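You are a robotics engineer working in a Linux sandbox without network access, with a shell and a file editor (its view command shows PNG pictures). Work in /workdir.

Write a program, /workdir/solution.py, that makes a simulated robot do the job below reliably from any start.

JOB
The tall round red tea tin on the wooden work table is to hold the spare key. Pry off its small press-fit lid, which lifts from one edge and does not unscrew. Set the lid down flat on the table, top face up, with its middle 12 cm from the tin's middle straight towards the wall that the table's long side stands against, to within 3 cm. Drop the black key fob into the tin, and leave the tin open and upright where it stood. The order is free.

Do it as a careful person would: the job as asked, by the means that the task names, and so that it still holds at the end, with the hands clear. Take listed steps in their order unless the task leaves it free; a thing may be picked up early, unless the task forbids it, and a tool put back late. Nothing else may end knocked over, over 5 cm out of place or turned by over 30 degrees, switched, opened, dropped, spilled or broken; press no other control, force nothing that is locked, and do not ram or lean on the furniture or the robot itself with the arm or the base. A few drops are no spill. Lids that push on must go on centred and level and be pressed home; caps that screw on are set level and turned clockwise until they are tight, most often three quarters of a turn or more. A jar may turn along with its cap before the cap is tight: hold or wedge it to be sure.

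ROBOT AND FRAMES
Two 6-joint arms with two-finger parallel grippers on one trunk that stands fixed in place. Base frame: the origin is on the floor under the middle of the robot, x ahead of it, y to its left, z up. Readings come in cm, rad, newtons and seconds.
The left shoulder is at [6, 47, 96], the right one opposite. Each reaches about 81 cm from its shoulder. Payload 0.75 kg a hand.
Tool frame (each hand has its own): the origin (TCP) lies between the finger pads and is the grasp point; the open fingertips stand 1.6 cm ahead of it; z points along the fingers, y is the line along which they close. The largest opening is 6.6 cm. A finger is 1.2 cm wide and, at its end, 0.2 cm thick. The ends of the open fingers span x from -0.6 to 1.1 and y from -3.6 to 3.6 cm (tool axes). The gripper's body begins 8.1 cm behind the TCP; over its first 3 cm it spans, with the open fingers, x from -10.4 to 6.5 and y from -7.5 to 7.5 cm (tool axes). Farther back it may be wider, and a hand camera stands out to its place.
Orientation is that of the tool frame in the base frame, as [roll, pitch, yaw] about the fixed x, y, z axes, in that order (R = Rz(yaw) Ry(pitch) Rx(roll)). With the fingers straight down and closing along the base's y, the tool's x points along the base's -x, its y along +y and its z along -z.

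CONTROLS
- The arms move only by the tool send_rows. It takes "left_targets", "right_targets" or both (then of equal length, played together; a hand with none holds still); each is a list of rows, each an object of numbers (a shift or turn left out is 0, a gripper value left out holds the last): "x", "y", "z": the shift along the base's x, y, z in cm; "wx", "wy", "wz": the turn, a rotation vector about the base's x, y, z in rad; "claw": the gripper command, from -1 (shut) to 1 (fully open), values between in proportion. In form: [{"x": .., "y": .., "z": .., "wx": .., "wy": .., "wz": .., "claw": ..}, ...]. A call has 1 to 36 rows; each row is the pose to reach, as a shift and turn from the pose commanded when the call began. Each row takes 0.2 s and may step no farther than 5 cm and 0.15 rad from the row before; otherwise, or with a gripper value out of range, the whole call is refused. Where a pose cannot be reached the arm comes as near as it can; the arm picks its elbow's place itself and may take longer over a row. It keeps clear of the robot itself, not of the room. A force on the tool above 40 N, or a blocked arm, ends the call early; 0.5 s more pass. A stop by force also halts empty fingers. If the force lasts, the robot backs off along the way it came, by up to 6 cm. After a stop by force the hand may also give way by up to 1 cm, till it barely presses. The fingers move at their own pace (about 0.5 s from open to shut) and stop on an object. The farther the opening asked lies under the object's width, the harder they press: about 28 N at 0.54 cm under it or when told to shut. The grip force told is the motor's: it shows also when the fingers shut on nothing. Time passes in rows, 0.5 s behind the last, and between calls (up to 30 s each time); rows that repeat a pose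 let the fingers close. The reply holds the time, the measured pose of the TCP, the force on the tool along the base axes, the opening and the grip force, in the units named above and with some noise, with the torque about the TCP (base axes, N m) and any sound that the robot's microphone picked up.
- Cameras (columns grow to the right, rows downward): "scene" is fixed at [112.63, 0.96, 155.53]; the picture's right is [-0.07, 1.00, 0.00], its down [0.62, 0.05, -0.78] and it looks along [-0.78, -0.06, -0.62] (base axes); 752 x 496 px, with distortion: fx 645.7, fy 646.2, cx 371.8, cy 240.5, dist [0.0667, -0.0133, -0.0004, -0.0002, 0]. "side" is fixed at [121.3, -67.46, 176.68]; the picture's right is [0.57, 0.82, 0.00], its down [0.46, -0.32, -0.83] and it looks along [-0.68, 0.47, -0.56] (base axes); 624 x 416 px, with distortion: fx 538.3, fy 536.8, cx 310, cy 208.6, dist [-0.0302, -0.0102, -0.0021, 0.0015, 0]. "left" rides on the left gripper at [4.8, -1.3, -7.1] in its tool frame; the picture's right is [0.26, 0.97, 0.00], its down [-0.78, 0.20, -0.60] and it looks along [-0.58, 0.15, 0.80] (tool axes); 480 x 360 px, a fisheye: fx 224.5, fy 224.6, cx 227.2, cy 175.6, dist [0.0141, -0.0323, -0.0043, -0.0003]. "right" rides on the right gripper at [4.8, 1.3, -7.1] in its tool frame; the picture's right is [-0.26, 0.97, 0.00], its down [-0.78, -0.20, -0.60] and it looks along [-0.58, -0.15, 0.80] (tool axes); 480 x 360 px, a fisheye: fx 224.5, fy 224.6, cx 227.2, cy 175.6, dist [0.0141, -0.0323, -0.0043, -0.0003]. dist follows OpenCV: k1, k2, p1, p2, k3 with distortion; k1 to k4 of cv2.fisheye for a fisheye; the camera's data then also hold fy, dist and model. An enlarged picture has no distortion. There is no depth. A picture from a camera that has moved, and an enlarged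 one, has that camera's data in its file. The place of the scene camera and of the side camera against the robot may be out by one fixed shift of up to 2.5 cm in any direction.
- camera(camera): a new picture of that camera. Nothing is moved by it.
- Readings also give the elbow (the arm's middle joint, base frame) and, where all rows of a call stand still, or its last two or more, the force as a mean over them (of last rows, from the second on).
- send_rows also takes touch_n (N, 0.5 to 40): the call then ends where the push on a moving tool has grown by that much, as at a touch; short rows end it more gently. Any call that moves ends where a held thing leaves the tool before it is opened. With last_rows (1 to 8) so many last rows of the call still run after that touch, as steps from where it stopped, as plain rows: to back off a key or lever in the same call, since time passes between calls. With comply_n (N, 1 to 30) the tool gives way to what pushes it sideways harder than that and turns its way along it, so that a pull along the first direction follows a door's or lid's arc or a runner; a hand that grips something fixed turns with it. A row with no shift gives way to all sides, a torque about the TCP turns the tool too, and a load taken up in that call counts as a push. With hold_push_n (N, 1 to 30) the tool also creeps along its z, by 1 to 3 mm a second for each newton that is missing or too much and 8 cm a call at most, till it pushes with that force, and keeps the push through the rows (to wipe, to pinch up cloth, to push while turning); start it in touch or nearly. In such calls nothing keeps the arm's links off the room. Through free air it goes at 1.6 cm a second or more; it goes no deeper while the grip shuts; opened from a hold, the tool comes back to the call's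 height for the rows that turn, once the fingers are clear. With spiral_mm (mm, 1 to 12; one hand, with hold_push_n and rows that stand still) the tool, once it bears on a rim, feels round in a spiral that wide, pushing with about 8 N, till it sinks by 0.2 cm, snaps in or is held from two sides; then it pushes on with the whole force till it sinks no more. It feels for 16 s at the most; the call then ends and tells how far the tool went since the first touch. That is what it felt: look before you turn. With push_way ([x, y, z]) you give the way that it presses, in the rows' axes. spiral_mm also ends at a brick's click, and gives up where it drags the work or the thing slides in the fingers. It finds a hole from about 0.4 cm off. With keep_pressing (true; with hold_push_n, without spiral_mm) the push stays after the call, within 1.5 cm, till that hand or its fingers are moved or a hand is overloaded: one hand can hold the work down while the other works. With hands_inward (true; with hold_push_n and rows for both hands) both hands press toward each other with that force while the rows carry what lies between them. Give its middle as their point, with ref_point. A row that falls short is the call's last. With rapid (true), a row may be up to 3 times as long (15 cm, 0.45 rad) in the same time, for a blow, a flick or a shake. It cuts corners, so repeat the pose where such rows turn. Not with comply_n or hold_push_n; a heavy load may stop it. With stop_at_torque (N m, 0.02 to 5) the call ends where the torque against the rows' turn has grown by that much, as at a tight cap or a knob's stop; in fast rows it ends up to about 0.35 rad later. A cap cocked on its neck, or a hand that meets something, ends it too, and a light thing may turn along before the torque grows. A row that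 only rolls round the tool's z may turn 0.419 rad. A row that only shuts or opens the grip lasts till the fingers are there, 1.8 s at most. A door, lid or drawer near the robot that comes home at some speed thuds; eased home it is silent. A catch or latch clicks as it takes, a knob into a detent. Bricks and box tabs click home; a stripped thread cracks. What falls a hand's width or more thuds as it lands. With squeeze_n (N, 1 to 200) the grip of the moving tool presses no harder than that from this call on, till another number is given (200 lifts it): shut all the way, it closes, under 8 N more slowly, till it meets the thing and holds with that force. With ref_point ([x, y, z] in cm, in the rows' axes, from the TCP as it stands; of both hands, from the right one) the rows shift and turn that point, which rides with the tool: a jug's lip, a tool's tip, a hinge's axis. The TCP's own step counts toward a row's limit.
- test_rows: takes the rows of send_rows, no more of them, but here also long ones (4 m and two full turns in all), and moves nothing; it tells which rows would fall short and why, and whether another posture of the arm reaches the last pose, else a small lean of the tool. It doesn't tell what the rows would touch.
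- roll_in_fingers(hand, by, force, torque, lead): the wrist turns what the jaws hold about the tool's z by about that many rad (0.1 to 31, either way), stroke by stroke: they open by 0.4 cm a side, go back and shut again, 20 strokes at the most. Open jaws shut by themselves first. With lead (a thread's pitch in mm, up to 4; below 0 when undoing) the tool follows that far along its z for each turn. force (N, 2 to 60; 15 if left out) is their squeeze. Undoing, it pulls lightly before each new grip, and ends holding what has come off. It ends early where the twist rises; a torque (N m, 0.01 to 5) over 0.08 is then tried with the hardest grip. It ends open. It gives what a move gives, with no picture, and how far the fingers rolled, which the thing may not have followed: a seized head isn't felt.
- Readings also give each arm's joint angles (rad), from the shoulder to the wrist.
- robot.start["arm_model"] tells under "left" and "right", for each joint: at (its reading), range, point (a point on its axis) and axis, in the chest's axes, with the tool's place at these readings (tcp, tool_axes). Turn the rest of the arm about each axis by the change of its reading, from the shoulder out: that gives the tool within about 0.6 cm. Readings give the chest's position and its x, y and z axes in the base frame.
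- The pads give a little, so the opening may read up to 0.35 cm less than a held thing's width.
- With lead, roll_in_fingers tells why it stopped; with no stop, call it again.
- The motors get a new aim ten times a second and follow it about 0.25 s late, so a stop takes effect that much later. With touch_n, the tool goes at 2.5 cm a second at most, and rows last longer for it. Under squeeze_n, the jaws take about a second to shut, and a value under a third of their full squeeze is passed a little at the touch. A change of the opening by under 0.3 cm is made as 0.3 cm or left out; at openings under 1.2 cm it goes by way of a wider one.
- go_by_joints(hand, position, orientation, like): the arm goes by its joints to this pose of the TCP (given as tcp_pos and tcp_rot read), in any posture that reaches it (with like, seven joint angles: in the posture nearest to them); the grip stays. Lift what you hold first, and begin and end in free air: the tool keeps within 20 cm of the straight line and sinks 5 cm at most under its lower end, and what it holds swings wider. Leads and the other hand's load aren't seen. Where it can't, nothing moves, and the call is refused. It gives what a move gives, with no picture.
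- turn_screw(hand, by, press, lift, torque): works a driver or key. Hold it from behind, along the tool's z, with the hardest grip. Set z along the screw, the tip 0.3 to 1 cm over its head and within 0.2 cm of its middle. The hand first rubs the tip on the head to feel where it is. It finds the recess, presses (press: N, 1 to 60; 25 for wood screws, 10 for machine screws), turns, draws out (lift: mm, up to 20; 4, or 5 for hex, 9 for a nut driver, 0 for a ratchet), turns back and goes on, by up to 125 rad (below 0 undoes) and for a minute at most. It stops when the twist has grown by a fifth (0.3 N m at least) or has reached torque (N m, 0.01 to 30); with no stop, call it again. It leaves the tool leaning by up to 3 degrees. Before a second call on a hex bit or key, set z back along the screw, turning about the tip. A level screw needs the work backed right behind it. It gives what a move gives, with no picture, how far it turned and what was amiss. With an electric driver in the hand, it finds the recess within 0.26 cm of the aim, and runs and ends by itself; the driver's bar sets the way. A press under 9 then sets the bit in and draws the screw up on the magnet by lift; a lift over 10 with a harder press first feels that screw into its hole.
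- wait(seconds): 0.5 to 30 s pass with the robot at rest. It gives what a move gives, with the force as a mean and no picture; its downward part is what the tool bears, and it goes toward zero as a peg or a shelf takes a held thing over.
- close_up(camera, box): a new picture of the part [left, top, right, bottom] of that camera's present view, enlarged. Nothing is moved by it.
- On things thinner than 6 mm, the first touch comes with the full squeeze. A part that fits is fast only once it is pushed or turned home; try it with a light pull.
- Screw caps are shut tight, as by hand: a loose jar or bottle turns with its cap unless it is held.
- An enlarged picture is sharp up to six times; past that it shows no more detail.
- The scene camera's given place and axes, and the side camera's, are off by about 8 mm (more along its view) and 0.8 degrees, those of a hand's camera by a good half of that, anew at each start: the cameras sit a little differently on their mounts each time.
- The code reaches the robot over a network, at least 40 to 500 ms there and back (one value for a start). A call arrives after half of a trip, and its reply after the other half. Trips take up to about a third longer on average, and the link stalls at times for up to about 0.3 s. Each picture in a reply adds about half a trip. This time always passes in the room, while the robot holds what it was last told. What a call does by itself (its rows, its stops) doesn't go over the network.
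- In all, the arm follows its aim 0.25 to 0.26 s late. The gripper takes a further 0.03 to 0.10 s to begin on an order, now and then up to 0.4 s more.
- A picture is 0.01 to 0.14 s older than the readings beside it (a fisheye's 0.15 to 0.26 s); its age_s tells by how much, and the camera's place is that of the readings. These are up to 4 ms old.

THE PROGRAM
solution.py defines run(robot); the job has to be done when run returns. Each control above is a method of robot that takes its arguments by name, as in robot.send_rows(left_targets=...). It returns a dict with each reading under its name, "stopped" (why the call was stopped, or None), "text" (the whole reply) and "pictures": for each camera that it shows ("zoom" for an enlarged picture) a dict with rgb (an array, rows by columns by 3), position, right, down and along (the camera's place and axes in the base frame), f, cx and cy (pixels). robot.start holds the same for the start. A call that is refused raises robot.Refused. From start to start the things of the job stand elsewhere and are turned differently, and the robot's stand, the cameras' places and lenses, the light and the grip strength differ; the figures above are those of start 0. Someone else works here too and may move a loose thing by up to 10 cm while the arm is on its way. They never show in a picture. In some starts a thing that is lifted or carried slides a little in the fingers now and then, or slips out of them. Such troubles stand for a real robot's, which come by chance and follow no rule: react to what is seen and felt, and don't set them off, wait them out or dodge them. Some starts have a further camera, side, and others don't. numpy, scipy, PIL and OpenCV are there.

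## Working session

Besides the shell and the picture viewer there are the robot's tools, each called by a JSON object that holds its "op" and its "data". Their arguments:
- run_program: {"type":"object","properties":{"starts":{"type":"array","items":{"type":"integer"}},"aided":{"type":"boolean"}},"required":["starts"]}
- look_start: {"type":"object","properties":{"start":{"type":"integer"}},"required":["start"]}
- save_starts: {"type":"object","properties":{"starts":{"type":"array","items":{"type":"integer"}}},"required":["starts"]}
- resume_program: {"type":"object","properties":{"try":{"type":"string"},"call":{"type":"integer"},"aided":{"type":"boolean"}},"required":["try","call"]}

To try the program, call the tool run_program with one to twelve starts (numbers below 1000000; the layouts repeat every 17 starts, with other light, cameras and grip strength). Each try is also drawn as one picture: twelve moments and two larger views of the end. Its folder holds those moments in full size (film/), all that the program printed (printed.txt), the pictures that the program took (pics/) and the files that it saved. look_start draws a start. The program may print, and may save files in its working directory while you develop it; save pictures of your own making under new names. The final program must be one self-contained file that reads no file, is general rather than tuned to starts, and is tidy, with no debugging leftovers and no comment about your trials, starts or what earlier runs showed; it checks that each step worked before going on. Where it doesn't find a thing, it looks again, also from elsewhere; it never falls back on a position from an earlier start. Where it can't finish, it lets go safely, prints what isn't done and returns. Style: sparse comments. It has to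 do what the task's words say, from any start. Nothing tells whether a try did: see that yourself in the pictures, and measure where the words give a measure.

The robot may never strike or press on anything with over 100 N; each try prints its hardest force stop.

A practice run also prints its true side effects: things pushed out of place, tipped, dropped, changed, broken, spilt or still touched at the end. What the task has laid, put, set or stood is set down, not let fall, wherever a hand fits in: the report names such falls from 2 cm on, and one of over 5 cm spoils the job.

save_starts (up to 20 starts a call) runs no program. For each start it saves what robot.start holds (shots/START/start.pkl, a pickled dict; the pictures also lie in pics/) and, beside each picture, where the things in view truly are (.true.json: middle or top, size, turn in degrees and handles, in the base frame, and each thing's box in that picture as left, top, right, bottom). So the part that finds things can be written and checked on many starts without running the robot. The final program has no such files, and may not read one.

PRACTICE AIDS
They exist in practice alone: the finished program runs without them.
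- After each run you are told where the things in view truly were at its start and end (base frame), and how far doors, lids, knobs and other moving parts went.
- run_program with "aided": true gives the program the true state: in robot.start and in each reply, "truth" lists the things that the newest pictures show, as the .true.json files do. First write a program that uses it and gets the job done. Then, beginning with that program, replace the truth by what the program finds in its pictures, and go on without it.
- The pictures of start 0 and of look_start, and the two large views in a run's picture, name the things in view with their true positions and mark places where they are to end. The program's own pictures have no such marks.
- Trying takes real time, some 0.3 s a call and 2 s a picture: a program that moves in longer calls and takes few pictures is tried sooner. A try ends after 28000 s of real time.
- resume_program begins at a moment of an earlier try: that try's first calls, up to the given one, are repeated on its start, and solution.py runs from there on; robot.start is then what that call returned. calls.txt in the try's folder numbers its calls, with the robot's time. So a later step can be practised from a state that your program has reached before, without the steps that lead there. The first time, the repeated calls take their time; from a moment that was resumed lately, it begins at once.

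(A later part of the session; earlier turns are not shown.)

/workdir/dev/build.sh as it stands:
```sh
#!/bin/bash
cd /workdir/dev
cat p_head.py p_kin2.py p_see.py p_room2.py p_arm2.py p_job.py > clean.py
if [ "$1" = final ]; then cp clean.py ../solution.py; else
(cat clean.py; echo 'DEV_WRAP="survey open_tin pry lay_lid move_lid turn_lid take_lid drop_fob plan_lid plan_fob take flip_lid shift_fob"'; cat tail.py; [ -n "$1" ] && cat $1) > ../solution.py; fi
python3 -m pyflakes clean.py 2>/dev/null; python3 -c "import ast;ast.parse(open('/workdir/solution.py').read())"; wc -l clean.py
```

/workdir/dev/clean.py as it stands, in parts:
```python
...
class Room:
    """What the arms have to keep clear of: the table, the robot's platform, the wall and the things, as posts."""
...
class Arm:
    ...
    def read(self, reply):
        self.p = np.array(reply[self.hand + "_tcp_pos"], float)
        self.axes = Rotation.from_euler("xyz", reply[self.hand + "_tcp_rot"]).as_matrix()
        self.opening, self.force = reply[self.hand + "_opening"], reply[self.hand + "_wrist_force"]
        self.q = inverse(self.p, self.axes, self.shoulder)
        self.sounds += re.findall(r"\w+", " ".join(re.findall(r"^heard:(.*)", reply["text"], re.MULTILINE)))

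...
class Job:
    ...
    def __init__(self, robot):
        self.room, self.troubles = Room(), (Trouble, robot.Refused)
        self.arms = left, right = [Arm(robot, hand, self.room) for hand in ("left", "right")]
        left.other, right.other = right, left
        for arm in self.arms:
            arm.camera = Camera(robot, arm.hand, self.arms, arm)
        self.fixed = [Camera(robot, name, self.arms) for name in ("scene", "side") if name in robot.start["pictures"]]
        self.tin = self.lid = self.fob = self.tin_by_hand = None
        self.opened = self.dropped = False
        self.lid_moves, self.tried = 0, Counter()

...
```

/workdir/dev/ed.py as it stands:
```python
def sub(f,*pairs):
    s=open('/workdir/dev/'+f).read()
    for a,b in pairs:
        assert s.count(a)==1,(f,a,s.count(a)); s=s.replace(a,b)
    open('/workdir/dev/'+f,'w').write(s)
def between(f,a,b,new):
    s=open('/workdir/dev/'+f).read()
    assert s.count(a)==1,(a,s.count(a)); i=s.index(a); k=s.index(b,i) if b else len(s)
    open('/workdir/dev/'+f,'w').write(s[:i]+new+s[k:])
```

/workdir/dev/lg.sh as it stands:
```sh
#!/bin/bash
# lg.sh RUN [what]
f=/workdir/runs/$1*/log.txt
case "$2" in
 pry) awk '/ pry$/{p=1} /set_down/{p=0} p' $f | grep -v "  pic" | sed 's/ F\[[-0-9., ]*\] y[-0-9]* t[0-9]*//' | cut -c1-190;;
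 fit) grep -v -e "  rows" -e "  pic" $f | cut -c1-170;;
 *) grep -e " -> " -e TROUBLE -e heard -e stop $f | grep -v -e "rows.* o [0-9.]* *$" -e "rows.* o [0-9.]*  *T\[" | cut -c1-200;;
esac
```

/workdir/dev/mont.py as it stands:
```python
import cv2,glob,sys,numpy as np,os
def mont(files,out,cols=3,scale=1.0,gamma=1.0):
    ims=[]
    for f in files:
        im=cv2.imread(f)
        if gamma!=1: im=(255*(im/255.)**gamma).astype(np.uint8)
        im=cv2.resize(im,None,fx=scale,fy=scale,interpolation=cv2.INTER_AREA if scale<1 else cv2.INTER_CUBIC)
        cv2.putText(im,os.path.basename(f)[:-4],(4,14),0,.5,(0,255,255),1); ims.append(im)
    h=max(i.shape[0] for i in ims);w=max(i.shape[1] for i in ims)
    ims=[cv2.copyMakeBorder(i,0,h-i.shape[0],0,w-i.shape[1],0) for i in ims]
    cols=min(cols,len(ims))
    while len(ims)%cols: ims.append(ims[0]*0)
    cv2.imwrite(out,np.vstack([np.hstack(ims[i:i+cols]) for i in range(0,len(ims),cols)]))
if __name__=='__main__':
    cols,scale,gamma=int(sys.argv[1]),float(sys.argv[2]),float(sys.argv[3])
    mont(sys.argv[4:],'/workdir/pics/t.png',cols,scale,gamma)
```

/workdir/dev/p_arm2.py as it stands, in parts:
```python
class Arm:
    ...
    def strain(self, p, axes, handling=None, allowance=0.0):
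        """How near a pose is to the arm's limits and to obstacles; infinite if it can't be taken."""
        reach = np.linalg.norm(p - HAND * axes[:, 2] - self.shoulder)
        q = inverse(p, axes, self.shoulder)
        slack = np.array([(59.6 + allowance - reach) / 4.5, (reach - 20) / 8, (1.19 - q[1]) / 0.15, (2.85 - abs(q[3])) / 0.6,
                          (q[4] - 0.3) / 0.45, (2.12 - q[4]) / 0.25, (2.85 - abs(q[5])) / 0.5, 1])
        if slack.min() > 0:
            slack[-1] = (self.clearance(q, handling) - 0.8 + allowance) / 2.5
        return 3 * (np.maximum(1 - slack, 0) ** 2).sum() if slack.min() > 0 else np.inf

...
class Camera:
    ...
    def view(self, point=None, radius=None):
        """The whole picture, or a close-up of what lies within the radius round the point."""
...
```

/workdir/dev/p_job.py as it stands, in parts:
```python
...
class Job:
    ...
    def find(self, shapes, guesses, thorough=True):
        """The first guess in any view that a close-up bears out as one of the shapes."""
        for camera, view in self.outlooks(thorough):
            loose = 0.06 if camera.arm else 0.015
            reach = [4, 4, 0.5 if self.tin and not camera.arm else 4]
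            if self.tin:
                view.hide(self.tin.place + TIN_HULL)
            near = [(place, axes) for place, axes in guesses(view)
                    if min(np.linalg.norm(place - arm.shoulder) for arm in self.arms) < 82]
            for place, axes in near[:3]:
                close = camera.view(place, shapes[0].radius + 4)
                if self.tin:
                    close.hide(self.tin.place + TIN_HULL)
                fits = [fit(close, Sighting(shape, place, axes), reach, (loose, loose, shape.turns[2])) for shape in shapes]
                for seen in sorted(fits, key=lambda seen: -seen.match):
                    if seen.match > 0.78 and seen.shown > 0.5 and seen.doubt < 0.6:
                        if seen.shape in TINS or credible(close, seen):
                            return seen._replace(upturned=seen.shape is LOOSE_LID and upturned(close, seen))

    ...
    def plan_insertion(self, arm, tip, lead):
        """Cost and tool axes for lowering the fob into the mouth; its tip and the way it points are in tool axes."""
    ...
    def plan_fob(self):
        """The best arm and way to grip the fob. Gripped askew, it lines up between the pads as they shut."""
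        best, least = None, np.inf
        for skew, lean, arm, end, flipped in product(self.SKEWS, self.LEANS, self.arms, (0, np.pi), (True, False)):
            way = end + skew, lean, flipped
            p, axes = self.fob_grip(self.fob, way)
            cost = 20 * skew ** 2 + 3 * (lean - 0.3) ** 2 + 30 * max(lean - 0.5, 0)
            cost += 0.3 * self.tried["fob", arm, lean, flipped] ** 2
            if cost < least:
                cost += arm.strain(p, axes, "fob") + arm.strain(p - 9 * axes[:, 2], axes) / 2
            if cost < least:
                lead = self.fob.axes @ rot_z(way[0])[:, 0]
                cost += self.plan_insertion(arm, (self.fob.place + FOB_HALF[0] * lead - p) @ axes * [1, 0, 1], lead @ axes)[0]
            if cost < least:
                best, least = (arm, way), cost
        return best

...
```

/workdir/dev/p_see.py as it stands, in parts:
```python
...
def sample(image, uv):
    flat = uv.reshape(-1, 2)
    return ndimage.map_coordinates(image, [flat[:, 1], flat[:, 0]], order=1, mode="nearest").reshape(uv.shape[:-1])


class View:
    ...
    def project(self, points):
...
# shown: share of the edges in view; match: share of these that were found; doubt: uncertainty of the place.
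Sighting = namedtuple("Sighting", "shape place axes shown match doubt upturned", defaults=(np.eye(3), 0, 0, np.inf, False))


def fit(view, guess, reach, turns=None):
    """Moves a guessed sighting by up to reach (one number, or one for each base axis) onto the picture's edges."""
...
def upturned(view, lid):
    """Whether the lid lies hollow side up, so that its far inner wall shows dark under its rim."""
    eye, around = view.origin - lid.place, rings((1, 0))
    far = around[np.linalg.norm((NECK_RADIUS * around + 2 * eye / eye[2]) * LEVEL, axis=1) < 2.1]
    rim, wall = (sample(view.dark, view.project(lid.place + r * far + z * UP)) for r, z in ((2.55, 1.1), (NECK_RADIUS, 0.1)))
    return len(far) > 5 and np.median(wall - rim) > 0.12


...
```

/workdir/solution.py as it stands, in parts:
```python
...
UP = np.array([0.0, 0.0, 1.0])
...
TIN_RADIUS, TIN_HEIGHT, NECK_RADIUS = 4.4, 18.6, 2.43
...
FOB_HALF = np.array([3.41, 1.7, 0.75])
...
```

```bash
cd /workdir; for s in 83 84; do echo == $s; dev/lg.sh 026_start$s | grep -e survey -e "rows.*left the" | sed 's/wall.*F\[/ F[/' | cut -c1-170; done; cat runs/026_start83/calls.txt | tail -3
```

```text
== 83
  14    1.4 survey -> tin [51.85 25.23 96.6 ] lid False goal [51.85 37.23 78.  ] fob [28.26  9.95 78.69]  F[29.3, 6.7, 78.7
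  24   18.1 survey -> tin [51.85 25.23 96.6 ] lid False goal [51.85 37.23 78.  ] fob [28.26  9.94 78.69]  F[29.3, 6.7, 78.7
  80   74.4 survey -> tin [53.63 23.49 96.6 ] lid [54.1  36.18 78.87] goal [53.62 35.49 78.  ] fob [29.63  8.2  78.68]  F[2
 126  132.7 survey -> tin [53.65 23.46 96.6 ] lid [54.12 36.16 78.86] goal [53.65 35.46 78.  ] fob [28.7   8.74 78.7 ]  F[2
 141  155.1   rows l 4 [ 0.23 -0.39  4.36]  -> [29.43  7.68 83.59] [ 3.13 -0.35  2.09] F [-8. 15. -1.] o 0.0 stopped in row 4 (left hand): the held thing left the tool; t
 151  163.7 survey -> tin [53.65 23.46 96.6 ] lid [54.12 36.16 78.86] goal [53.65 35.46 78.  ] fob [29.14  7.93 78.69]  F[2
 166  185.2   rows l 4 [ 0.25 -0.4   4.39]  -> [30.19  7.   83.57] [ 3.13 -0.24  2.3 ] F [ 3. -4.  1.] o 0.0 stopped in row 4 (left hand): the held thing left the tool; t
 176  193.9 survey -> tin [53.65 23.46 96.6 ] lid [54.12 36.16 78.86] goal [53.65 35.46 78.  ] fob [29.51  7.33 78.69]  F[2
 232  251.0 survey -> tin [53.64 23.48 96.6 ] lid [54.12 36.16 78.87] goal [53.64 35.48 78.  ] fob None  F[53.5, 23.1, 81.3
== 84
  17    9.5 survey -> tin [43.64 -1.26 96.6 ] lid False goal [52.19  7.16 78.  ] fob [ 34.76 -16.51  78.29]  F[33.9, -13.7, 7
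  67   64.4 survey -> tin [42.21  0.14 96.6 ] lid [51.02  8.87 78.78] goal [50.76  8.56 78.  ] fob [ 32.99 -15.03  78.25]  F[
  79   79.4 survey -> tin [42.21  0.14 96.6 ] lid [51.02  8.86 78.78] goal [50.76  8.56 78.  ] fob [ 33.1  -15.13  78.52]  F[
 105  108.5   rows r 12 [ 0.28  1.91 19.85]  -> [ 34.21 -13.45  94.37] [ 3.09  0.12 -2.06] F [-3. -4. -2.] o 0.0 stopped in row 6 (right hand): the held thing left the to
 114  115.2 survey -> tin [42.21  0.14 96.6 ] lid [51.03  8.87 78.77] goal [50.77  8.56 78.  ] fob [ 32.93 -16.05  78.49]  F[
 168  173.5 survey -> tin [42.21  0.13 96.6 ] lid [51.03  8.86 78.78] goal [50.76  8.54 78.  ] fob None  F[41.9, 0.7, 81.3] y
230 255.9 s close_up
231 256.7 s close_up
232 257.4 s close_up
```

```bash
cd /workdir/dev; sed -n '298,335p' p_see.py; python3 - <<'E'
from ed import *
sub('p_job.py',("self.room, self.troubles = Room(), (Trouble, robot.Refused)","self.room, self.troubles = Room(), (Trouble, robot.Refused, ValueError, cv2.error)"))
E
./build.sh final; awk 'length>120' clean.py | wc -l; awk 'length>120{print FILENAME":"FNR": "length}' p_head.py p_kin2.py p_see.py p_room2.py p_arm2.py p_job.py; grep -n "print\|open(\|import \|#" ../solution.py; python3 - <<'E'
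import ast,re
s=open('/workdir/solution.py').read()
names=[n.name for n in ast.walk(ast.parse(s)) if isinstance(n,(ast.FunctionDef,ast.ClassDef))]+re.findall(r'\b[A-Z][A-Z_]{2,}\b',s)
print([n for n in set(names) if len(re.findall(r'\b'+n+r'\b',s))<2])
E
```

```text
        scores.append(cv2.filter2D(dark, -1, rim - border) * (cv2.filter2D(wood, -1, border - rim) > 0.3))
    score = np.max(scores, axis=0)
    peaks = np.argwhere((score == ndimage.maximum_filter(score, 25)) & (score > 0.35))
    return [(np.r_[GRID[i, j], TABLE_TOP + FOB_HALF[2]], rot_z(yaws[np.argmax([s[i, j] for s in scores])]))
            for i, j in sorted(peaks, key=lambda peak: -score[tuple(peak)])]


def find_wall(views, tin):
    """Unit vector towards the wall and the wall's distance along it. The grain tells the table's long way and its
    edges the exact angle. The long side at the wall is the one farther out, as the wall must pass clear of the robot."""
    grain, cells, borders = 0j, [], []
    for view in views:
        rgb, seen = view.from_above(view.rgb, TABLE_TOP)
        wood = ndimage.binary_opening((woodiness(blur(rgb, 1.5)) > 0.1) & seen, np.ones((9, 9)))
        labels = ndimage.label(wood)[0]
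        wood = np.isin(labels, labels[wood & (np.linalg.norm(GRID - tin[:2], axis=-1) < 25)])
        inner = ndimage.minimum_filter(wood, 11)
        slope = np.gradient(blur(np.log(rgb.sum(-1) + 20), 1.5))
        slope = (slope[0] + 1j * slope[1])[inner]
        grain += (slope ** 2 / (np.abs(slope) ** 2 + 1e-4)).sum()
        cells.append(GRID[wood])
        borders.append(GRID[wood & ~ndimage.minimum_filter(wood, 3) & ndimage.minimum_filter(seen, 7, mode="constant")])
    cells = np.concatenate(cells)
    if len(cells) * CELL ** 2 < 500:
        return None

    def straightness(angle):
        return sum((ndimage.gaussian_filter1d(1.0 * np.histogram(across, 1200, (-150, 150))[0], 2) ** 2).sum()
                   for border in borders for across in (border @ rot_z(angle)[:2, :2]).T)

    normal = rot_z(max(np.angle(grain) / 2 + np.linspace(-0.15, 0.15, 31), key=straightness))[:, 0]
    low, high = np.percentile(cells @ normal[:2], [0.3, 99.7])
    return (normal, high) if high > -low else (-normal, -low)


1094 clean.py
6
p_see.py:179: 123
p_see.py:269: 125
p_see.py:307: 121
p_arm2.py:43: 125
p_job.py:73: 124
p_job.py:282: 126
2:import re
3:from collections import Counter, namedtuple
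4:from contextlib import suppress
5:from functools import cached_property, partial
6:from itertools import product
8:import cv2
9:import numpy as np
10:from scipy import ndimage
11:from scipy.optimize import least_squares
12:from scipy.spatial.transform import Rotation
173:# The tin's origin is the middle of its mouth; the lid's and the fob's is their middle.
262:# turns: how far the shape may be turned about its own axes from where it is expected.
271:# shown: share of the edges in view; match: share of these that were found; doubt: uncertainty of the place.
747:    # Looking around
820:    # Gripping
851:    # The lid
957:    # The fob
1056:    # The whole job
1086:                print("Trying again:", trouble)
1090:        print("Not done: " + "; ".join(left) if left else "Done.")
['MULTILINE', 'run', 'TCP', 'CC_STAT_AREA', 'MORPH_OPEN', 'INTER_LINEAR']
```

```bash
cd /workdir/dev; python3 - <<'E'
from ed import *
sub('p_see.py',
('''Sighting = namedtuple("Sighting", "shape place axes shown match doubt upturned", defaults=(np.eye(3), 0, 0, np.inf, False))''',
'''Sighting = namedtuple("Sighting", "shape place axes shown match doubt upturned",
                      defaults=(np.eye(3), 0, 0, np.inf, False))'''),
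('''    rim, wall = (sample(view.dark, view.project(lid.place + r * far + z * UP)) for r, z in ((2.55, 1.1), (NECK_RADIUS, 0.1)))''',
'''    rim, wall = (sample(view.dark, view.project(lid.place + r * far + z * UP))
                 for r, z in ((2.55, 1.1), (NECK_RADIUS, 0.1)))'''),
('''    edges the exact angle. The long side at the wall is the one farther out, as the wall must pass clear of the robot."""''',
'''    edges the exact angle. The long side at the wall is the one farther out, as the wall must clear the robot."""'''))
sub('p_arm2.py',
('''        slack = np.array([(59.6 + allowance - reach) / 4.5, (reach - 20) / 8, (1.19 - q[1]) / 0.15, (2.85 - abs(q[3])) / 0.6,
                          (q[4] - 0.3) / 0.45, (2.12 - q[4]) / 0.25, (2.85 - abs(q[5])) / 0.5, 1])''',
'''        slack = np.array([(59.6 + allowance - reach) / 4.5, (reach - 20) / 8, (1.19 - q[1]) / 0.15,
                          (2.85 - abs(q[3])) / 0.6, (q[4] - 0.3) / 0.45, (2.12 - q[4]) / 0.25,
                          (2.85 - abs(q[5])) / 0.5, 1])'''))
sub('p_job.py',
('''                fits = [fit(close, Sighting(shape, place, axes), reach, (loose, loose, shape.turns[2])) for shape in shapes]''',
'''                fits = [fit(close, Sighting(shape, place, axes), reach, (loose, loose, shape.turns[2]))
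                        for shape in shapes]'''),
('''                cost += self.plan_insertion(arm, (self.fob.place + FOB_HALF[0] * lead - p) @ axes * [1, 0, 1], lead @ axes)[0]''',
'''                tip = (self.fob.place + FOB_HALF[0] * lead - p) @ axes * [1, 0, 1]
                cost += self.plan_insertion(arm, tip, lead @ axes)[0]'''))
E
./build.sh final; awk 'length>120' ../solution.py | wc -l; md5sum ../solution.py; cp ../solution.py final_v1.py; tail -5 ../solution.py
```

```text
1099 clean.py
0
e9a6149a99be4077561279c092c31e7a  ../solution.py
        print("Not done: " + "; ".join(left) if left else "Done.")


def run(robot):
    Job(robot).work()
```

{"op": "run_program", "data": {"starts": [1001,1002,1003,1004,1005,1006,1007,1008,1009,1010]}}

```text
start 1001: the program ran to its end; ended at 117 s after 104 calls; force stops 0; side effects: none; picture: runs/027_start1001/film.png
truly, at the start (base frame, cm): round red tea caddy middle [52.8, 23.1, 87.3], turned -180.0 degrees; round red tea caddy lid middle [52.8, 23.1, 95.9], turned -180.0 degrees; work table top [100.0, 35.5, 78.0], turned -180.0 degrees; key fob middle [29.3, 6.7, 78.7], turned -79.0 degrees; round caddy top [52.8, 23.1, 78.4], turned -180.0 degrees
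truly, at the end (base frame, cm): round red tea caddy middle [52.8, 22.9, 87.3], turned 180.0 degrees; round red tea caddy lid middle [53.1, 35.1, 79.1], turned 152.0 degrees; work table top [100.0, 35.5, 78.0], turned -180.0 degrees; key fob middle [52.8, 23.3, 83.1], turned 14.0 degrees; round caddy top [52.8, 22.9, 78.4], turned 180.0 degrees
truly, parts that move: bristles turns from -50 (shut) to 50 (open) degrees: -0.9 at the start, -0.9 to -0.9 on the way, -0.9 at the end; bristles turns from -50 (shut) to 50 (open) degrees: -0.9 at the start, -0.9 to -0.9 on the way, -0.9 at the end; bristles turns from -50 (shut) to 50 (open) degrees: 0 at the start, 0 to 0 on the way, 0 at the end; bristles turns from -50 (shut) to 50 (open) degrees: 0 at the start, 0 to 0 on the way, 0 at the end; bristles turns from -50 (shut) to 50 (open) degrees: -0.9 at the start, -0.9 to -0.9 on the way, -0.9 at the end; bristles turns from -50 (shut) to 50 (open) degrees: 0 at the start, 0 to 0 on the way, 0 at the end; bristles turns from -50 (shut) to 50 (open) degrees: -0.9 at the start, -0.9 to -0.9 on the way, -0.9 at the end; bristles turns from -50 (shut) to 50 (open) degrees: 0 at the start, 0 to 0 on the way, 0 at the end
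Done.

start 1002: the program ran to its end; ended at 157 s after 118 calls; force stops 0; side effects: none; picture: runs/027_start1002/film.png
truly, at the start (base frame, cm): round red tea caddy middle [41.9, 0.5, 87.3], turned 135.0 degrees; round red tea caddy lid middle [41.9, 0.5, 95.9], turned 135.0 degrees; work table top [110.0, -31.5, 78.0], turned 135.0 degrees; key fob middle [33.9, -13.7, 78.7], turned 59.0 degrees
truly, at the end (base frame, cm): round red tea caddy middle [42.0, 0.4, 87.3], turned 136.0 degrees; round red tea caddy lid middle [49.4, 9.5, 79.1], turned 122.0 degrees; work table top [110.0, -31.5, 78.0], turned 135.0 degrees; key fob middle [41.2, -1.1, 82.7], turned 77.0 degrees; round caddy top [42.0, 0.4, 78.4], turned 136.0 degrees
truly, parts that move: bristles turns from -50 (shut) to 50 (open) degrees: -0.9 at the start, -0.9 to -0.9 on the way, -0.9 at the end; bristles turns from -50 (shut) to 50 (open) degrees: 0 at the start, 0 to 0 on the way, 0 at the end; bristles turns from -50 (shut) to 50 (open) degrees: -0.9 at the start, -0.9 to -0.9 on the way, -0.9 at the end; left work table drawer slides from 0 (shut) to 330 (open) mm: 0 at the start, 0 to 0 on the way, 0 at the end
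Done.

start 1003: the program ran to its end; ended at 123 s after 112 calls; force stops 0; side effects: none; picture: runs/027_start1003/film.png
truly, at the start (base frame, cm): round red tea caddy middle [55.7, 17.8, 87.3], turned -180.0 degrees; round red tea caddy lid middle [55.7, 17.8, 95.9], turned -180.0 degrees; work table top [105.0, 40.5, 78.0], turned -180.0 degrees; key fob middle [47.1, 1.0, 78.7], turned -63.0 degrees; round caddy top [55.7, 17.8, 78.4], turned -180.0 degrees
truly, at the end (base frame, cm): round red tea caddy middle [55.8, 17.7, 87.3], turned 178.0 degrees; round red tea caddy lid middle [55.4, 29.9, 79.1], turned 146.0 degrees; work table top [105.0, 40.5, 78.0], turned -180.0 degrees; key fob middle [55.7, 19.3, 82.6], turned -71.0 degrees; round caddy top [55.8, 17.7, 78.4], turned 178.0 degrees
truly, parts that move: bristles turns from -50 (shut) to 50 (open) degrees: -0.9 at the start, -0.9 to -0.9 on the way, -0.9 at the end; bristles turns from -50 (shut) to 50 (open) degrees: 0 at the start, 0 to 0 on the way, 0 at the end; bristles turns from -50 (shut) to 50 (open) degrees: -0.9 at the start, -0.9 to -0.9 on the way, -0.9 at the end; bristles turns from -50 (shut) to 50 (open) degrees: 0 at the start, 0 to 0 on the way, 0 at the end; bristles turns from -50 (shut) to 50 (open) degrees: -0.9 at the start, -0.9 to -0.9 on the way, -0.9 at the end; bristles turns from -50 (shut) to 50 (open) degrees: 0 at the start, 0 to 0 on the way, 0 at the end; left work table drawer slides from 0 (shut) to 330 (open) mm: 0 at the start, 0 to 0 on the way, 0 at the end; bristles turns from -50 (shut) to 50 (open) degrees: -0.9 at the start, -0.9 to -0.9 on the way, -0.9 at the end
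Done.

start 1004: the program ran to its end; ended at 131 s after 123 calls; force stops 0; side effects: none; picture: runs/027_start1004/film.png
truly, at the start (base frame, cm): round red tea caddy middle [56.2, 12.1, 87.3], turned -180.0 degrees; round red tea caddy lid middle [56.2, 12.1, 95.9], turned -180.0 degrees; work table top [100.0, 35.5, 78.0], turned -180.0 degrees; key fob middle [35.3, 7.9, 78.7], turned 145.0 degrees
truly, at the end (base frame, cm): round red tea caddy middle [56.2, 12.1, 87.3], turned 180.0 degrees; round red tea caddy lid middle [57.1, 24.5, 79.1], turned 131.0 degrees; work table top [100.0, 35.5, 78.0], turned -180.0 degrees; key fob middle [55.9, 10.1, 83.1], turned -35.0 degrees
truly, parts that move: bristles turns from -50 (shut) to 50 (open) degrees: -0.9 at the start, -0.9 to -0.9 on the way, -0.9 at the end; bristles turns from -50 (shut) to 50 (open) degrees: 0 at the start, 0 to 0 on the way, 0 at the end; bristles turns from -50 (shut) to 50 (open) degrees: -0.9 at the start, -0.9 to -0.9 on the way, -0.9 at the end; bristles turns from -50 (shut) to 50 (open) degrees: 0 at the start, 0 to 0 on the way, 0 at the end; bristles turns from -50 (shut) to 50 (open) degrees: -0.9 at the start, -0.9 to -0.9 on the way, -0.9 at the end; bristles turns from -50 (shut) to 50 (open) degrees: 0 at the start, 0 to 0 on the way, 0 at the end; bristles turns from -50 (shut) to 50 (open) degrees: -0.9 at the start, -0.9 to -0.9 on the way, -0.9 at the end; bristles turns from -50 (shut) to 50 (open) degrees: 0 at the start, 0 to 0 on the way, 0 at the end
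Done.

start 1005: the program ran to its end; ended at 180 s after 117 calls; force stops 0; side effects: none; picture: runs/027_start1005/film.png
truly, at the start (base frame, cm): round red tea caddy middle [42.1, 12.1, 87.3], turned -180.0 degrees; round red tea caddy lid middle [42.1, 12.1, 95.9], turned -180.0 degrees; work table top [100.0, 35.5, 78.0], turned -180.0 degrees; key fob middle [34.8, -3.0, 78.7], turned 172.0 degrees; round caddy top [42.1, 12.1, 78.4], turned -180.0 degrees
truly, at the end (base frame, cm): round red tea caddy middle [42.4, 11.9, 87.3], turned 180.0 degrees; round red tea caddy lid middle [42.8, 24.1, 79.1], turned 146.0 degrees; work table top [100.0, 35.5, 78.0], turned -180.0 degrees; key fob middle [41.0, 10.7, 83.1], turned -84.0 degrees; round caddy top [42.4, 11.9, 78.4], turned 180.0 degrees
truly, parts that move: bristles turns from -50 (shut) to 50 (open) degrees: -0.9 at the start, -0.9 to -0.9 on the way, -0.9 at the end; bristles turns from -50 (shut) to 50 (open) degrees: 0 at the start, 0 to 0 on the way, 0 at the end; bristles turns from -50 (shut) to 50 (open) degrees: -0.9 at the start, -0.9 to -0.9 on the way, -0.9 at the end; bristles turns from -50 (shut) to 50 (open) degrees: 0 at the start, 0 to 0 on the way, 0 at the end; bristles turns from -50 (shut) to 50 (open) degrees: -0.9 at the start, -0.9 to -0.9 on the way, -0.9 at the end; bristles turns from -50 (shut) to 50 (open) degrees: 0 at the start, 0 to 0 on the way, 0 at the end; bristles turns from -50 (shut) to 50 (open) degrees: -0.9 at the start, -0.9 to -0.9 on the way, -0.9 at the end; left work table drawer slides from 0 (shut) to 330 (open) mm: 0 at the start, 0 to 0 on the way, 0 at the end
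Done.

start 1006: the program ran to its end; ended at 323 s after 265 calls; force stops 0; side effects: none; picture: runs/027_start1006/film.png
truly, at the start (base frame, cm): round red tea caddy middle [35.7, 21.2, 87.3], turned -180.0 degrees; round red tea caddy lid middle [35.7, 21.2, 95.9], turned -180.0 degrees; work table top [100.0, 35.5, 78.0], turned -180.0 degrees; key fob middle [37.8, 7.8, 78.7], turned 70.0 degrees; round caddy top [35.7, 21.2, 78.4], turned -180.0 degrees
truly, at the end (base frame, cm): round red tea caddy middle [35.6, 21.3, 87.3], turned -179.0 degrees; round red tea caddy lid middle [35.8, 34.5, 79.1], turned -165.0 degrees; work table top [100.0, 35.5, 78.0], turned -180.0 degrees; round caddy top [35.6, 21.3, 78.4], turned -179.0 degrees
truly, parts that move: bristles turns from -50 (shut) to 50 (open) degrees: -0.9 at the start, -0.9 to -0.9 on the way, -0.9 at the end; bristles turns from -50 (shut) to 50 (open) degrees: -0.9 at the start, -0.9 to -0.9 on the way, -0.9 at the end; bristles turns from -50 (shut) to 50 (open) degrees: 0 at the start, 0 to 0 on the way, 0 at the end; bristles turns from -50 (shut) to 50 (open) degrees: 0 at the start, 0 to 0 on the way, 0 at the end; bristles turns from -50 (shut) to 50 (open) degrees: -0.9 at the start, -0.9 to -0.9 on the way, -0.9 at the end; bristles turns from -50 (shut) to 50 (open) degrees: 0 at the start, 0 to 0 on the way, 0 at the end; bristles turns from -50 (shut) to 50 (open) degrees: -0.9 at the start, -0.9 to -0.9 on the way, -0.9 at the end; bristles turns from -50 (shut) to 50 (open) degrees: 0 at the start, 0 to 0 on the way, 0 at the end
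Trying again: the fob is not where it was
Trying again: the fob is not where it was
Trying again: the fob is not where it was
Not done: the fob is not in the tin

start 1007: the program ran to its end; ended at 117 s after 120 calls; force stops 0; side effects: none; picture: runs/027_start1007/film.png
truly, at the start (base frame, cm): round red tea caddy middle [59.6, 22.3, 87.3], turned -180.0 degrees; round red tea caddy lid middle [59.6, 22.3, 95.9], turned -180.0 degrees; work table top [100.0, 40.5, 78.0], turned -180.0 degrees; key fob middle [37.3, 1.6, 78.7], turned 44.0 degrees; round caddy top [59.6, 22.3, 78.4], turned -180.0 degrees
truly, at the end (base frame, cm): round red tea caddy middle [59.4, 22.1, 87.3], turned -175.0 degrees; round red tea caddy lid middle [59.3, 33.6, 79.1], turned 171.0 degrees; work table top [100.0, 40.5, 78.0], turned -180.0 degrees; key fob middle [58.9, 22.2, 83.1], turned -25.0 degrees; round caddy top [59.4, 22.1, 78.4], turned -175.0 degrees
truly, parts that move: bristles turns from -50 (shut) to 50 (open) degrees: -0.9 at the start, -0.9 to -0.9 on the way, -0.9 at the end; bristles turns from -50 (shut) to 50 (open) degrees: 0 at the start, 0 to 0 on the way, 0 at the end; bristles turns from -50 (shut) to 50 (open) degrees: -0.9 at the start, -0.9 to -0.9 on the way, -0.9 at the end; bristles turns from -50 (shut) to 50 (open) degrees: 0 at the start, 0 to 0 on the way, 0 at the end; bristles turns from -50 (shut) to 50 (open) degrees: -0.9 at the start, -0.9 to -0.9 on the way, -0.9 at the end; bristles turns from -50 (shut) to 50 (open) degrees: 0 at the start, 0 to 0 on the way, 0 at the end; bristles turns from -50 (shut) to 50 (open) degrees: -0.9 at the start, -0.9 to -0.9 on the way, -0.9 at the end; bristles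 turns from -50 (shut) to 50 (open) degrees: 0 at the start, 0 to 0 on the way, 0 at the end
Done.

start 1008: the program ran to its end; ended at 147 s after 120 calls; force stops 0; side effects: none; picture: runs/027_start1008/film.png
truly, at the start (base frame, cm): round red tea caddy middle [52.7, 9.2, 87.3], turned -180.0 degrees; round red tea caddy lid middle [52.7, 9.2, 95.9], turned -180.0 degrees; work table top [105.0, 35.5, 78.0], turned -180.0 degrees; key fob middle [48.5, -0.5, 78.7], turned 17.0 degrees; round caddy top [52.7, 9.2, 78.4], turned -180.0 degrees
truly, at the end (base frame, cm): round red tea caddy middle [52.7, 9.1, 87.3], turned -178.0 degrees; round red tea caddy lid middle [52.6, 21.1, 79.1], turned 139.0 degrees; work table top [105.0, 35.5, 78.0], turned -180.0 degrees; key fob middle [52.9, 9.3, 81.3], turned 98.0 degrees; round caddy top [52.7, 9.1, 78.4], turned -178.0 degrees
truly, parts that move: bristles turns from -50 (shut) to 50 (open) degrees: -0.9 at the start, -0.9 to -0.9 on the way, -0.9 at the end; bristles turns from -50 (shut) to 50 (open) degrees: 0 at the start, 0 to 0 on the way, 0 at the end; bristles turns from -50 (shut) to 50 (open) degrees: -0.9 at the start, -0.9 to -0.9 on the way, -0.9 at the end; bristles turns from -50 (shut) to 50 (open) degrees: 0 at the start, 0 to 0 on the way, 0 at the end; bristles turns from -50 (shut) to 50 (open) degrees: -0.9 at the start, -0.9 to -0.9 on the way, -0.9 at the end; bristles turns from -50 (shut) to 50 (open) degrees: 0 at the start, 0 to 0 on the way, 0 at the end; left work table drawer slides from 0 (shut) to 330 (open) mm: 0 at the start, 0 to 0 on the way, 0 at the end; bristles turns from -50 (shut) to 50 (open) degrees: -0.9 at the start, -0.9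 to -0.9 on the way, -0.9 at the end
Done.

start 1009: the program ran to its end; ended at 126 s after 112 calls; force stops 0; side effects: none; picture: runs/027_start1009/film.png
truly, at the start (base frame, cm): round red tea caddy middle [32.6, 23.3, 87.3], turned -180.0 degrees; round red tea caddy lid middle [32.6, 23.3, 95.9], turned -180.0 degrees; work table top [100.0, 35.5, 78.0], turned -180.0 degrees; key fob middle [28.4, 13.3, 78.7], turned 144.0 degrees; bristles middle [60.6, 48.1, 81.0], turned to -0.9 degrees (shut -50.0, open 50.0); bristles middle [60.6, 42.4, 81.0], turned to -0.9 degrees (shut -50.0, open 50.0)
truly, at the end (base frame, cm): round red tea caddy middle [32.6, 23.2, 87.3], turned 180.0 degrees; round red tea caddy lid middle [31.9, 35.4, 79.1], turned -163.0 degrees; work table top [100.0, 35.5, 78.0], turned -180.0 degrees; key fob middle [32.7, 24.7, 82.7], turned -97.0 degrees
truly, parts that move: bristles turns from -50 (shut) to 50 (open) degrees: -0.9 at the start, -0.9 to -0.9 on the way, -0.9 at the end; bristles turns from -50 (shut) to 50 (open) degrees: -0.9 at the start, -0.9 to -0.9 on the way, -0.9 at the end; bristles turns from -50 (shut) to 50 (open) degrees: 0 at the start, 0 to 0 on the way, 0 at the end; bristles turns from -50 (shut) to 50 (open) degrees: 0 at the start, 0 to 0 on the way, 0 at the end; bristles turns from -50 (shut) to 50 (open) degrees: -0.9 at the start, -0.9 to -0.9 on the way, -0.9 at the end; bristles turns from -50 (shut) to 50 (open) degrees: 0 at the start, 0 to 0 on the way, 0 at the end; bristles turns from -50 (shut) to 50 (open) degrees: -0.9 at the start, -0.9 to -0.9 on the way, -0.9 at the end; bristles turns from -50 (shut) to 50 (open) degrees: 0 at the start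, 0 to 0 on the way, 0 at the end
Done.

start 1010: the program ran to its end; ended at 136 s after 108 calls; force stops 0; side effects: none; picture: runs/027_start1010/film.png
truly, at the start (base frame, cm): round red tea caddy middle [33.9, 31.2, 87.3], turned -180.0 degrees; round red tea caddy lid middle [33.9, 31.2, 95.9], turned -180.0 degrees; work table top [100.0, 35.5, 78.0], turned -180.0 degrees; key fob middle [28.6, 11.8, 78.7], turned -126.0 degrees
truly, at the end (base frame, cm): round red tea caddy middle [33.9, 31.2, 87.3], turned -180.0 degrees; round red tea caddy lid middle [33.8, 43.4, 79.1], turned -145.0 degrees; work table top [100.0, 35.5, 78.0], turned -180.0 degrees; key fob middle [35.0, 30.3, 83.1], turned -29.0 degrees
truly, parts that move: bristles turns from -50 (shut) to 50 (open) degrees: -0.9 at the start, -0.9 to -0.9 on the way, -0.9 at the end; bristles turns from -50 (shut) to 50 (open) degrees: 0 at the start, 0 to 0 on the way, 0 at the end; bristles turns from -50 (shut) to 50 (open) degrees: -0.9 at the start, -0.9 to -0.9 on the way, -0.9 at the end; bristles turns from -50 (shut) to 50 (open) degrees: 0 at the start, 0 to 0 on the way, 0 at the end; bristles turns from -50 (shut) to 50 (open) degrees: -0.9 at the start, -0.9 to -0.9 on the way, -0.9 at the end; bristles turns from -50 (shut) to 50 (open) degrees: 0 at the start, 0 to 0 on the way, 0 at the end; bristles turns from -50 (shut) to 50 (open) degrees: -0.9 at the start, -0.9 to -0.9 on the way, -0.9 at the end; bristles turns from -50 (shut) to 50 (open) degrees: 0 at the start, 0 to 0 on the way, 0 at the end
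Done.
```

View /workdir/runs/027_start1006/film.png

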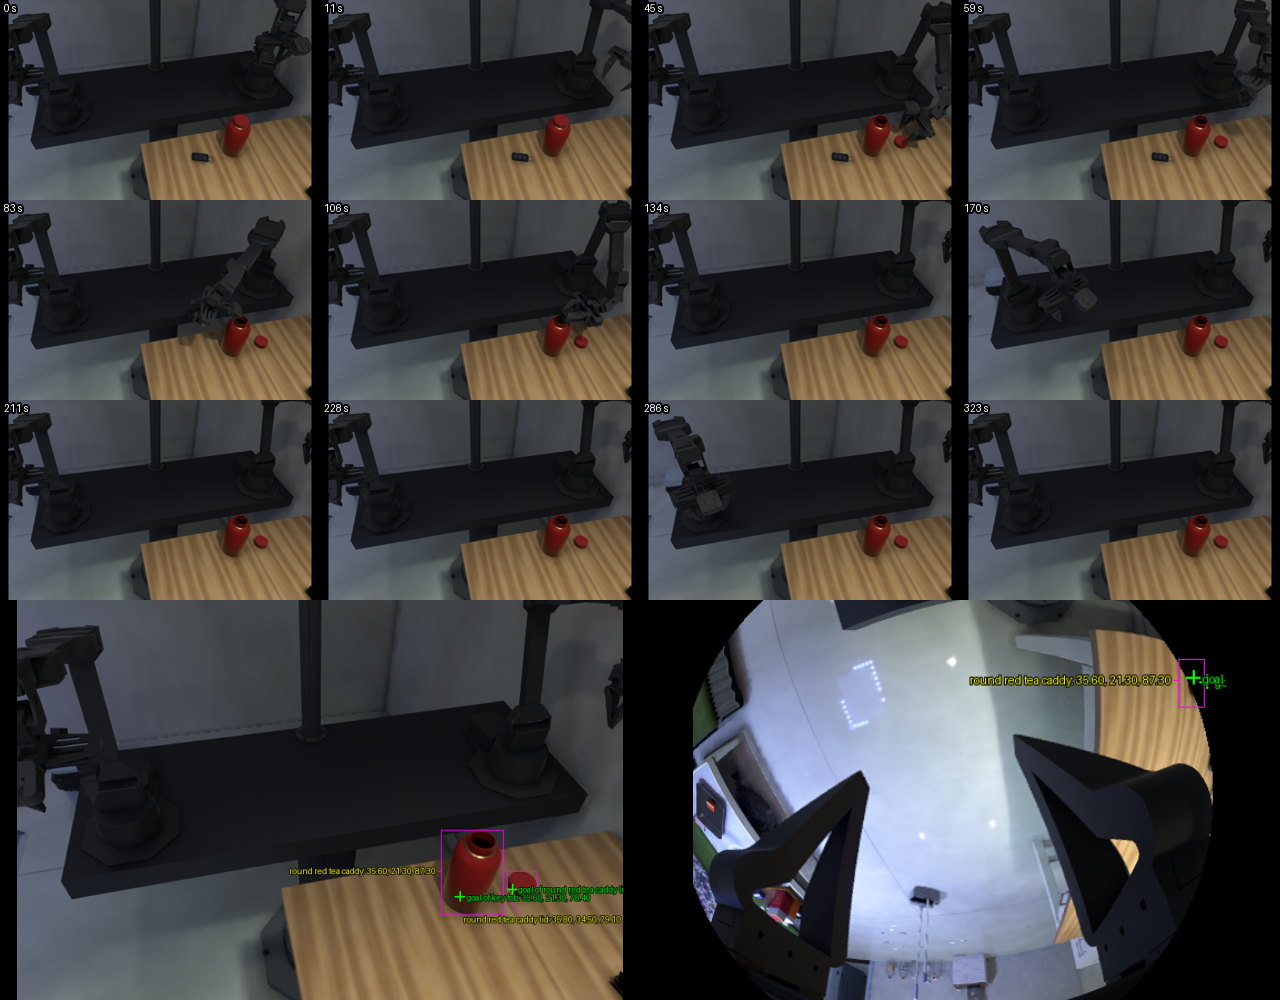

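```bash
cd /workdir/runs/027_start1006; ls; ls pics | grep png | tr '\n' ' '; head -3 calls.txt; grep -v send_rows calls.txt | tr '\n' ';'
```

```text
calls.txt
film
film.png
pics
printed.txt
solution.py
000_left.png 000_right.png 000_scene.png 000_side.png 002_scene.png 003_scene.png 004_zoom.png 005_zoom.png 006_scene.png 007_side.png 008_zoom.png 009_side.png 010_left.png 011_left.png 012_right.png 013_right.png 014_zoom.png 019_zoom.png 022_zoom.png 024_zoom.png 037_zoom.png 056_scene.png 057_zoom.png 058_zoom.png 059_scene.png 060_zoom.png 061_zoom.png 066_zoom.png 069_zoom.png 071_zoom.png 074_zoom.png 085_zoom.png 091_zoom.png 093_zoom.png 095_zoom.png 098_zoom.png 100_zoom.png 102_zoom.png 120_scene.png 121_zoom.png 122_zoom.png 123_scene.png 124_zoom.png 125_zoom.png 126_zoom.png 127_zoom.png 128_side.png 129_zoom.png 133_zoom.png 136_scene.png 137_zoom.png 138_zoom.png 139_scene.png 140_zoom.png 141_zoom.png 142_zoom.png 143_zoom.png 144_side.png 145_zoom.png 146_zoom.png 149_left.png 150_zoom.png 151_zoom.png 152_zoom.png 156_right.png 161_left.png 162_zoom.png 163_zoom.png 164_zoom.png 170_right.png 171_zoom.png 177_left.png 178_zoom.png 179_zoom.png 180_zoom.png 186_right.png 187_zoom.png 188_zoom.png 192_left.png 193_zoom.png 194_zoom.png 196_zoom.png 199_right.png 201_scene.png 202_zoom.png 203_zoom.png 204_scene.png 205_zoom.png 206_zoom.png 207_zoom.png 208_zoom.png 209_side.png 210_zoom.png 213_zoom.png 217_scene.png 218_zoom.png 219_zoom.png 220_scene.png 221_zoom.png 222_zoom.png 223_zoom.png 224_zoom.png 225_side.png 226_zoom.png 229_zoom.png 233_scene.png 234_zoom.png 235_zoom.png 236_scene.png 237_zoom.png 238_zoom.png 239_zoom.png 240_zoom.png 241_side.png 242_zoom.png 243_zoom.png 245_left.png 246_zoom.png 247_zoom.png 248_zoom.png 252_right.png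 253_zoom.png 254_zoom.png 258_left.png 259_zoom.png 260_zoom.png 262_zoom.png 267_right.png 268_zoom.png 274_left.png 275_zoom.png 276_zoom.png 277_zoom.png 283_right.png 284_zoom.png 285_zoom.png 286_zoom.png 290_left.png 291_zoom.png 292_zoom.png 293_zoom.png 297_right.png 1 2.2 s send_rows
2 2.4 s camera
3 2.6 s camera
2 2.4 s camera;3 2.6 s camera;4 2.9 s close_up;5 3.4 s close_up;6 3.8 s camera;7 4.0 s camera;8 4.2 s close_up;9 4.6 s camera;10 4.8 s camera;11 5.1 s camera;12 5.3 s camera;13 5.6 s camera;14 6.9 s close_up;18 15.3 s close_up;20 17.3 s close_up;22 18.9 s close_up;33 29.6 s close_up;48 52.2 s camera;49 52.4 s close_up;50 53.0 s close_up;51 53.4 s camera;52 53.7 s close_up;53 54.6 s close_up;57 63.8 s close_up;59 65.7 s close_up;61 67.2 s close_up;63 69.0 s close_up;73 78.4 s close_up;77 88.7 s close_up;79 90.5 s close_up;81 92.5 s close_up;83 94.6 s close_up;85 96.8 s close_up;87 98.4 s close_up;102 117.1 s camera;103 117.3 s close_up;104 117.9 s close_up;105 118.2 s camera;106 118.5 s close_up;107 119.5 s close_up;108 120.3 s close_up;109 121.2 s close_up;110 121.5 s camera;111 122.4 s close_up;114 127.4 s close_up;117 132.6 s camera;118 132.9 s close_up;119 133.5 s close_up;120 133.8 s camera;121 134.1 s close_up;122 135.2 s close_up;123 136.0 s close_up;124 136.8 s close_up;125 137.1 s camera;126 138.0 s close_up;127 139.0 s close_up;129 142.4 s camera;130 143.1 s close_up;131 143.8 s close_up;132 144.6 s close_up;135 150.2 s camera;139 158.5 s camera;140 159.3 s close_up;141 159.9 s close_up;142 160.8 s close_up;147 171.5 s camera;148 172.2 s close_up;153 182.1 s camera;154 183.2 s close_up;155 183.9 s close_up;156 184.6 s close_up;161 193.4 s camera;162 194.2 s close_up;163 194.9 s close_up;167 201.6 s camera;168 202.4 s close_up;169 203.2 s close_up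;170 204.0 s close_up;173 208.6 s camera;175 211.2 s camera;176 211.5 s close_up;177 212.1 s close_up;178 212.4 s camera;179 212.7 s close_up;180 213.6 s close_up;181 214.4 s close_up;182 215.2 s close_up;183 215.6 s camera;184 216.3 s close_up;187 221.5 s close_up;190 226.7 s camera;191 226.9 s close_up;192 227.5 s close_up;193 227.8 s camera;194 228.0 s close_up;195 228.7 s close_up;196 229.3 s close_up;197 229.9 s close_up;198 230.2 s camera;199 230.9 s close_up;202 237.0 s close_up;205 242.1 s camera;206 242.4 s close_up;207 242.9 s close_up;208 243.2 s camera;209 243.5 s close_up;210 244.3 s close_up;211 245.0 s close_up;212 245.8 s close_up;213 246.2 s camera;214 246.9 s close_up;215 247.8 s close_up;217 251.2 s camera;218 251.9 s close_up;219 252.7 s close_up;220 253.5 s close_up;223 259.2 s camera;224 260.0 s close_up;225 260.7 s close_up;229 268.8 s camera;230 269.6 s close_up;231 270.2 s close_up;232 270.8 s close_up;237 281.7 s camera;238 282.3 s close_up;243 292.4 s camera;244 293.2 s close_up;245 294.0 s close_up;246 294.6 s close_up;251 303.5 s camera;252 304.4 s close_up;253 305.2 s close_up;254 306.0 s close_up;258 312.8 s camera;259 313.6 s close_up;260 314.6 s close_up;261 315.4 s close_up;264 319.9 s camera;
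```

```bash
cd /workdir; P=runs/027_start1006/pics; python3 dev/mont.py 3 0.85 0.6 $P/102_zoom.png $P/128_side.png $P/129_zoom.png $P/133_zoom.png $P/149_left.png $P/210_zoom.png $P/213_zoom.png $P/161_left.png $P/192_left.png; cat $P/129_zoom.json | head -c 900
```

```text
{"position": [-35.86, 39.53, 197.55], "right": [-0.5325, -0.8464, 0.0], "down": [-0.6484, 0.4079, -0.6428], "along": [0.5441, -0.3423, -0.766], "f": 3399.0, "cx": 1675.7, "cy": -923.3, "age_s": 0.103}
```

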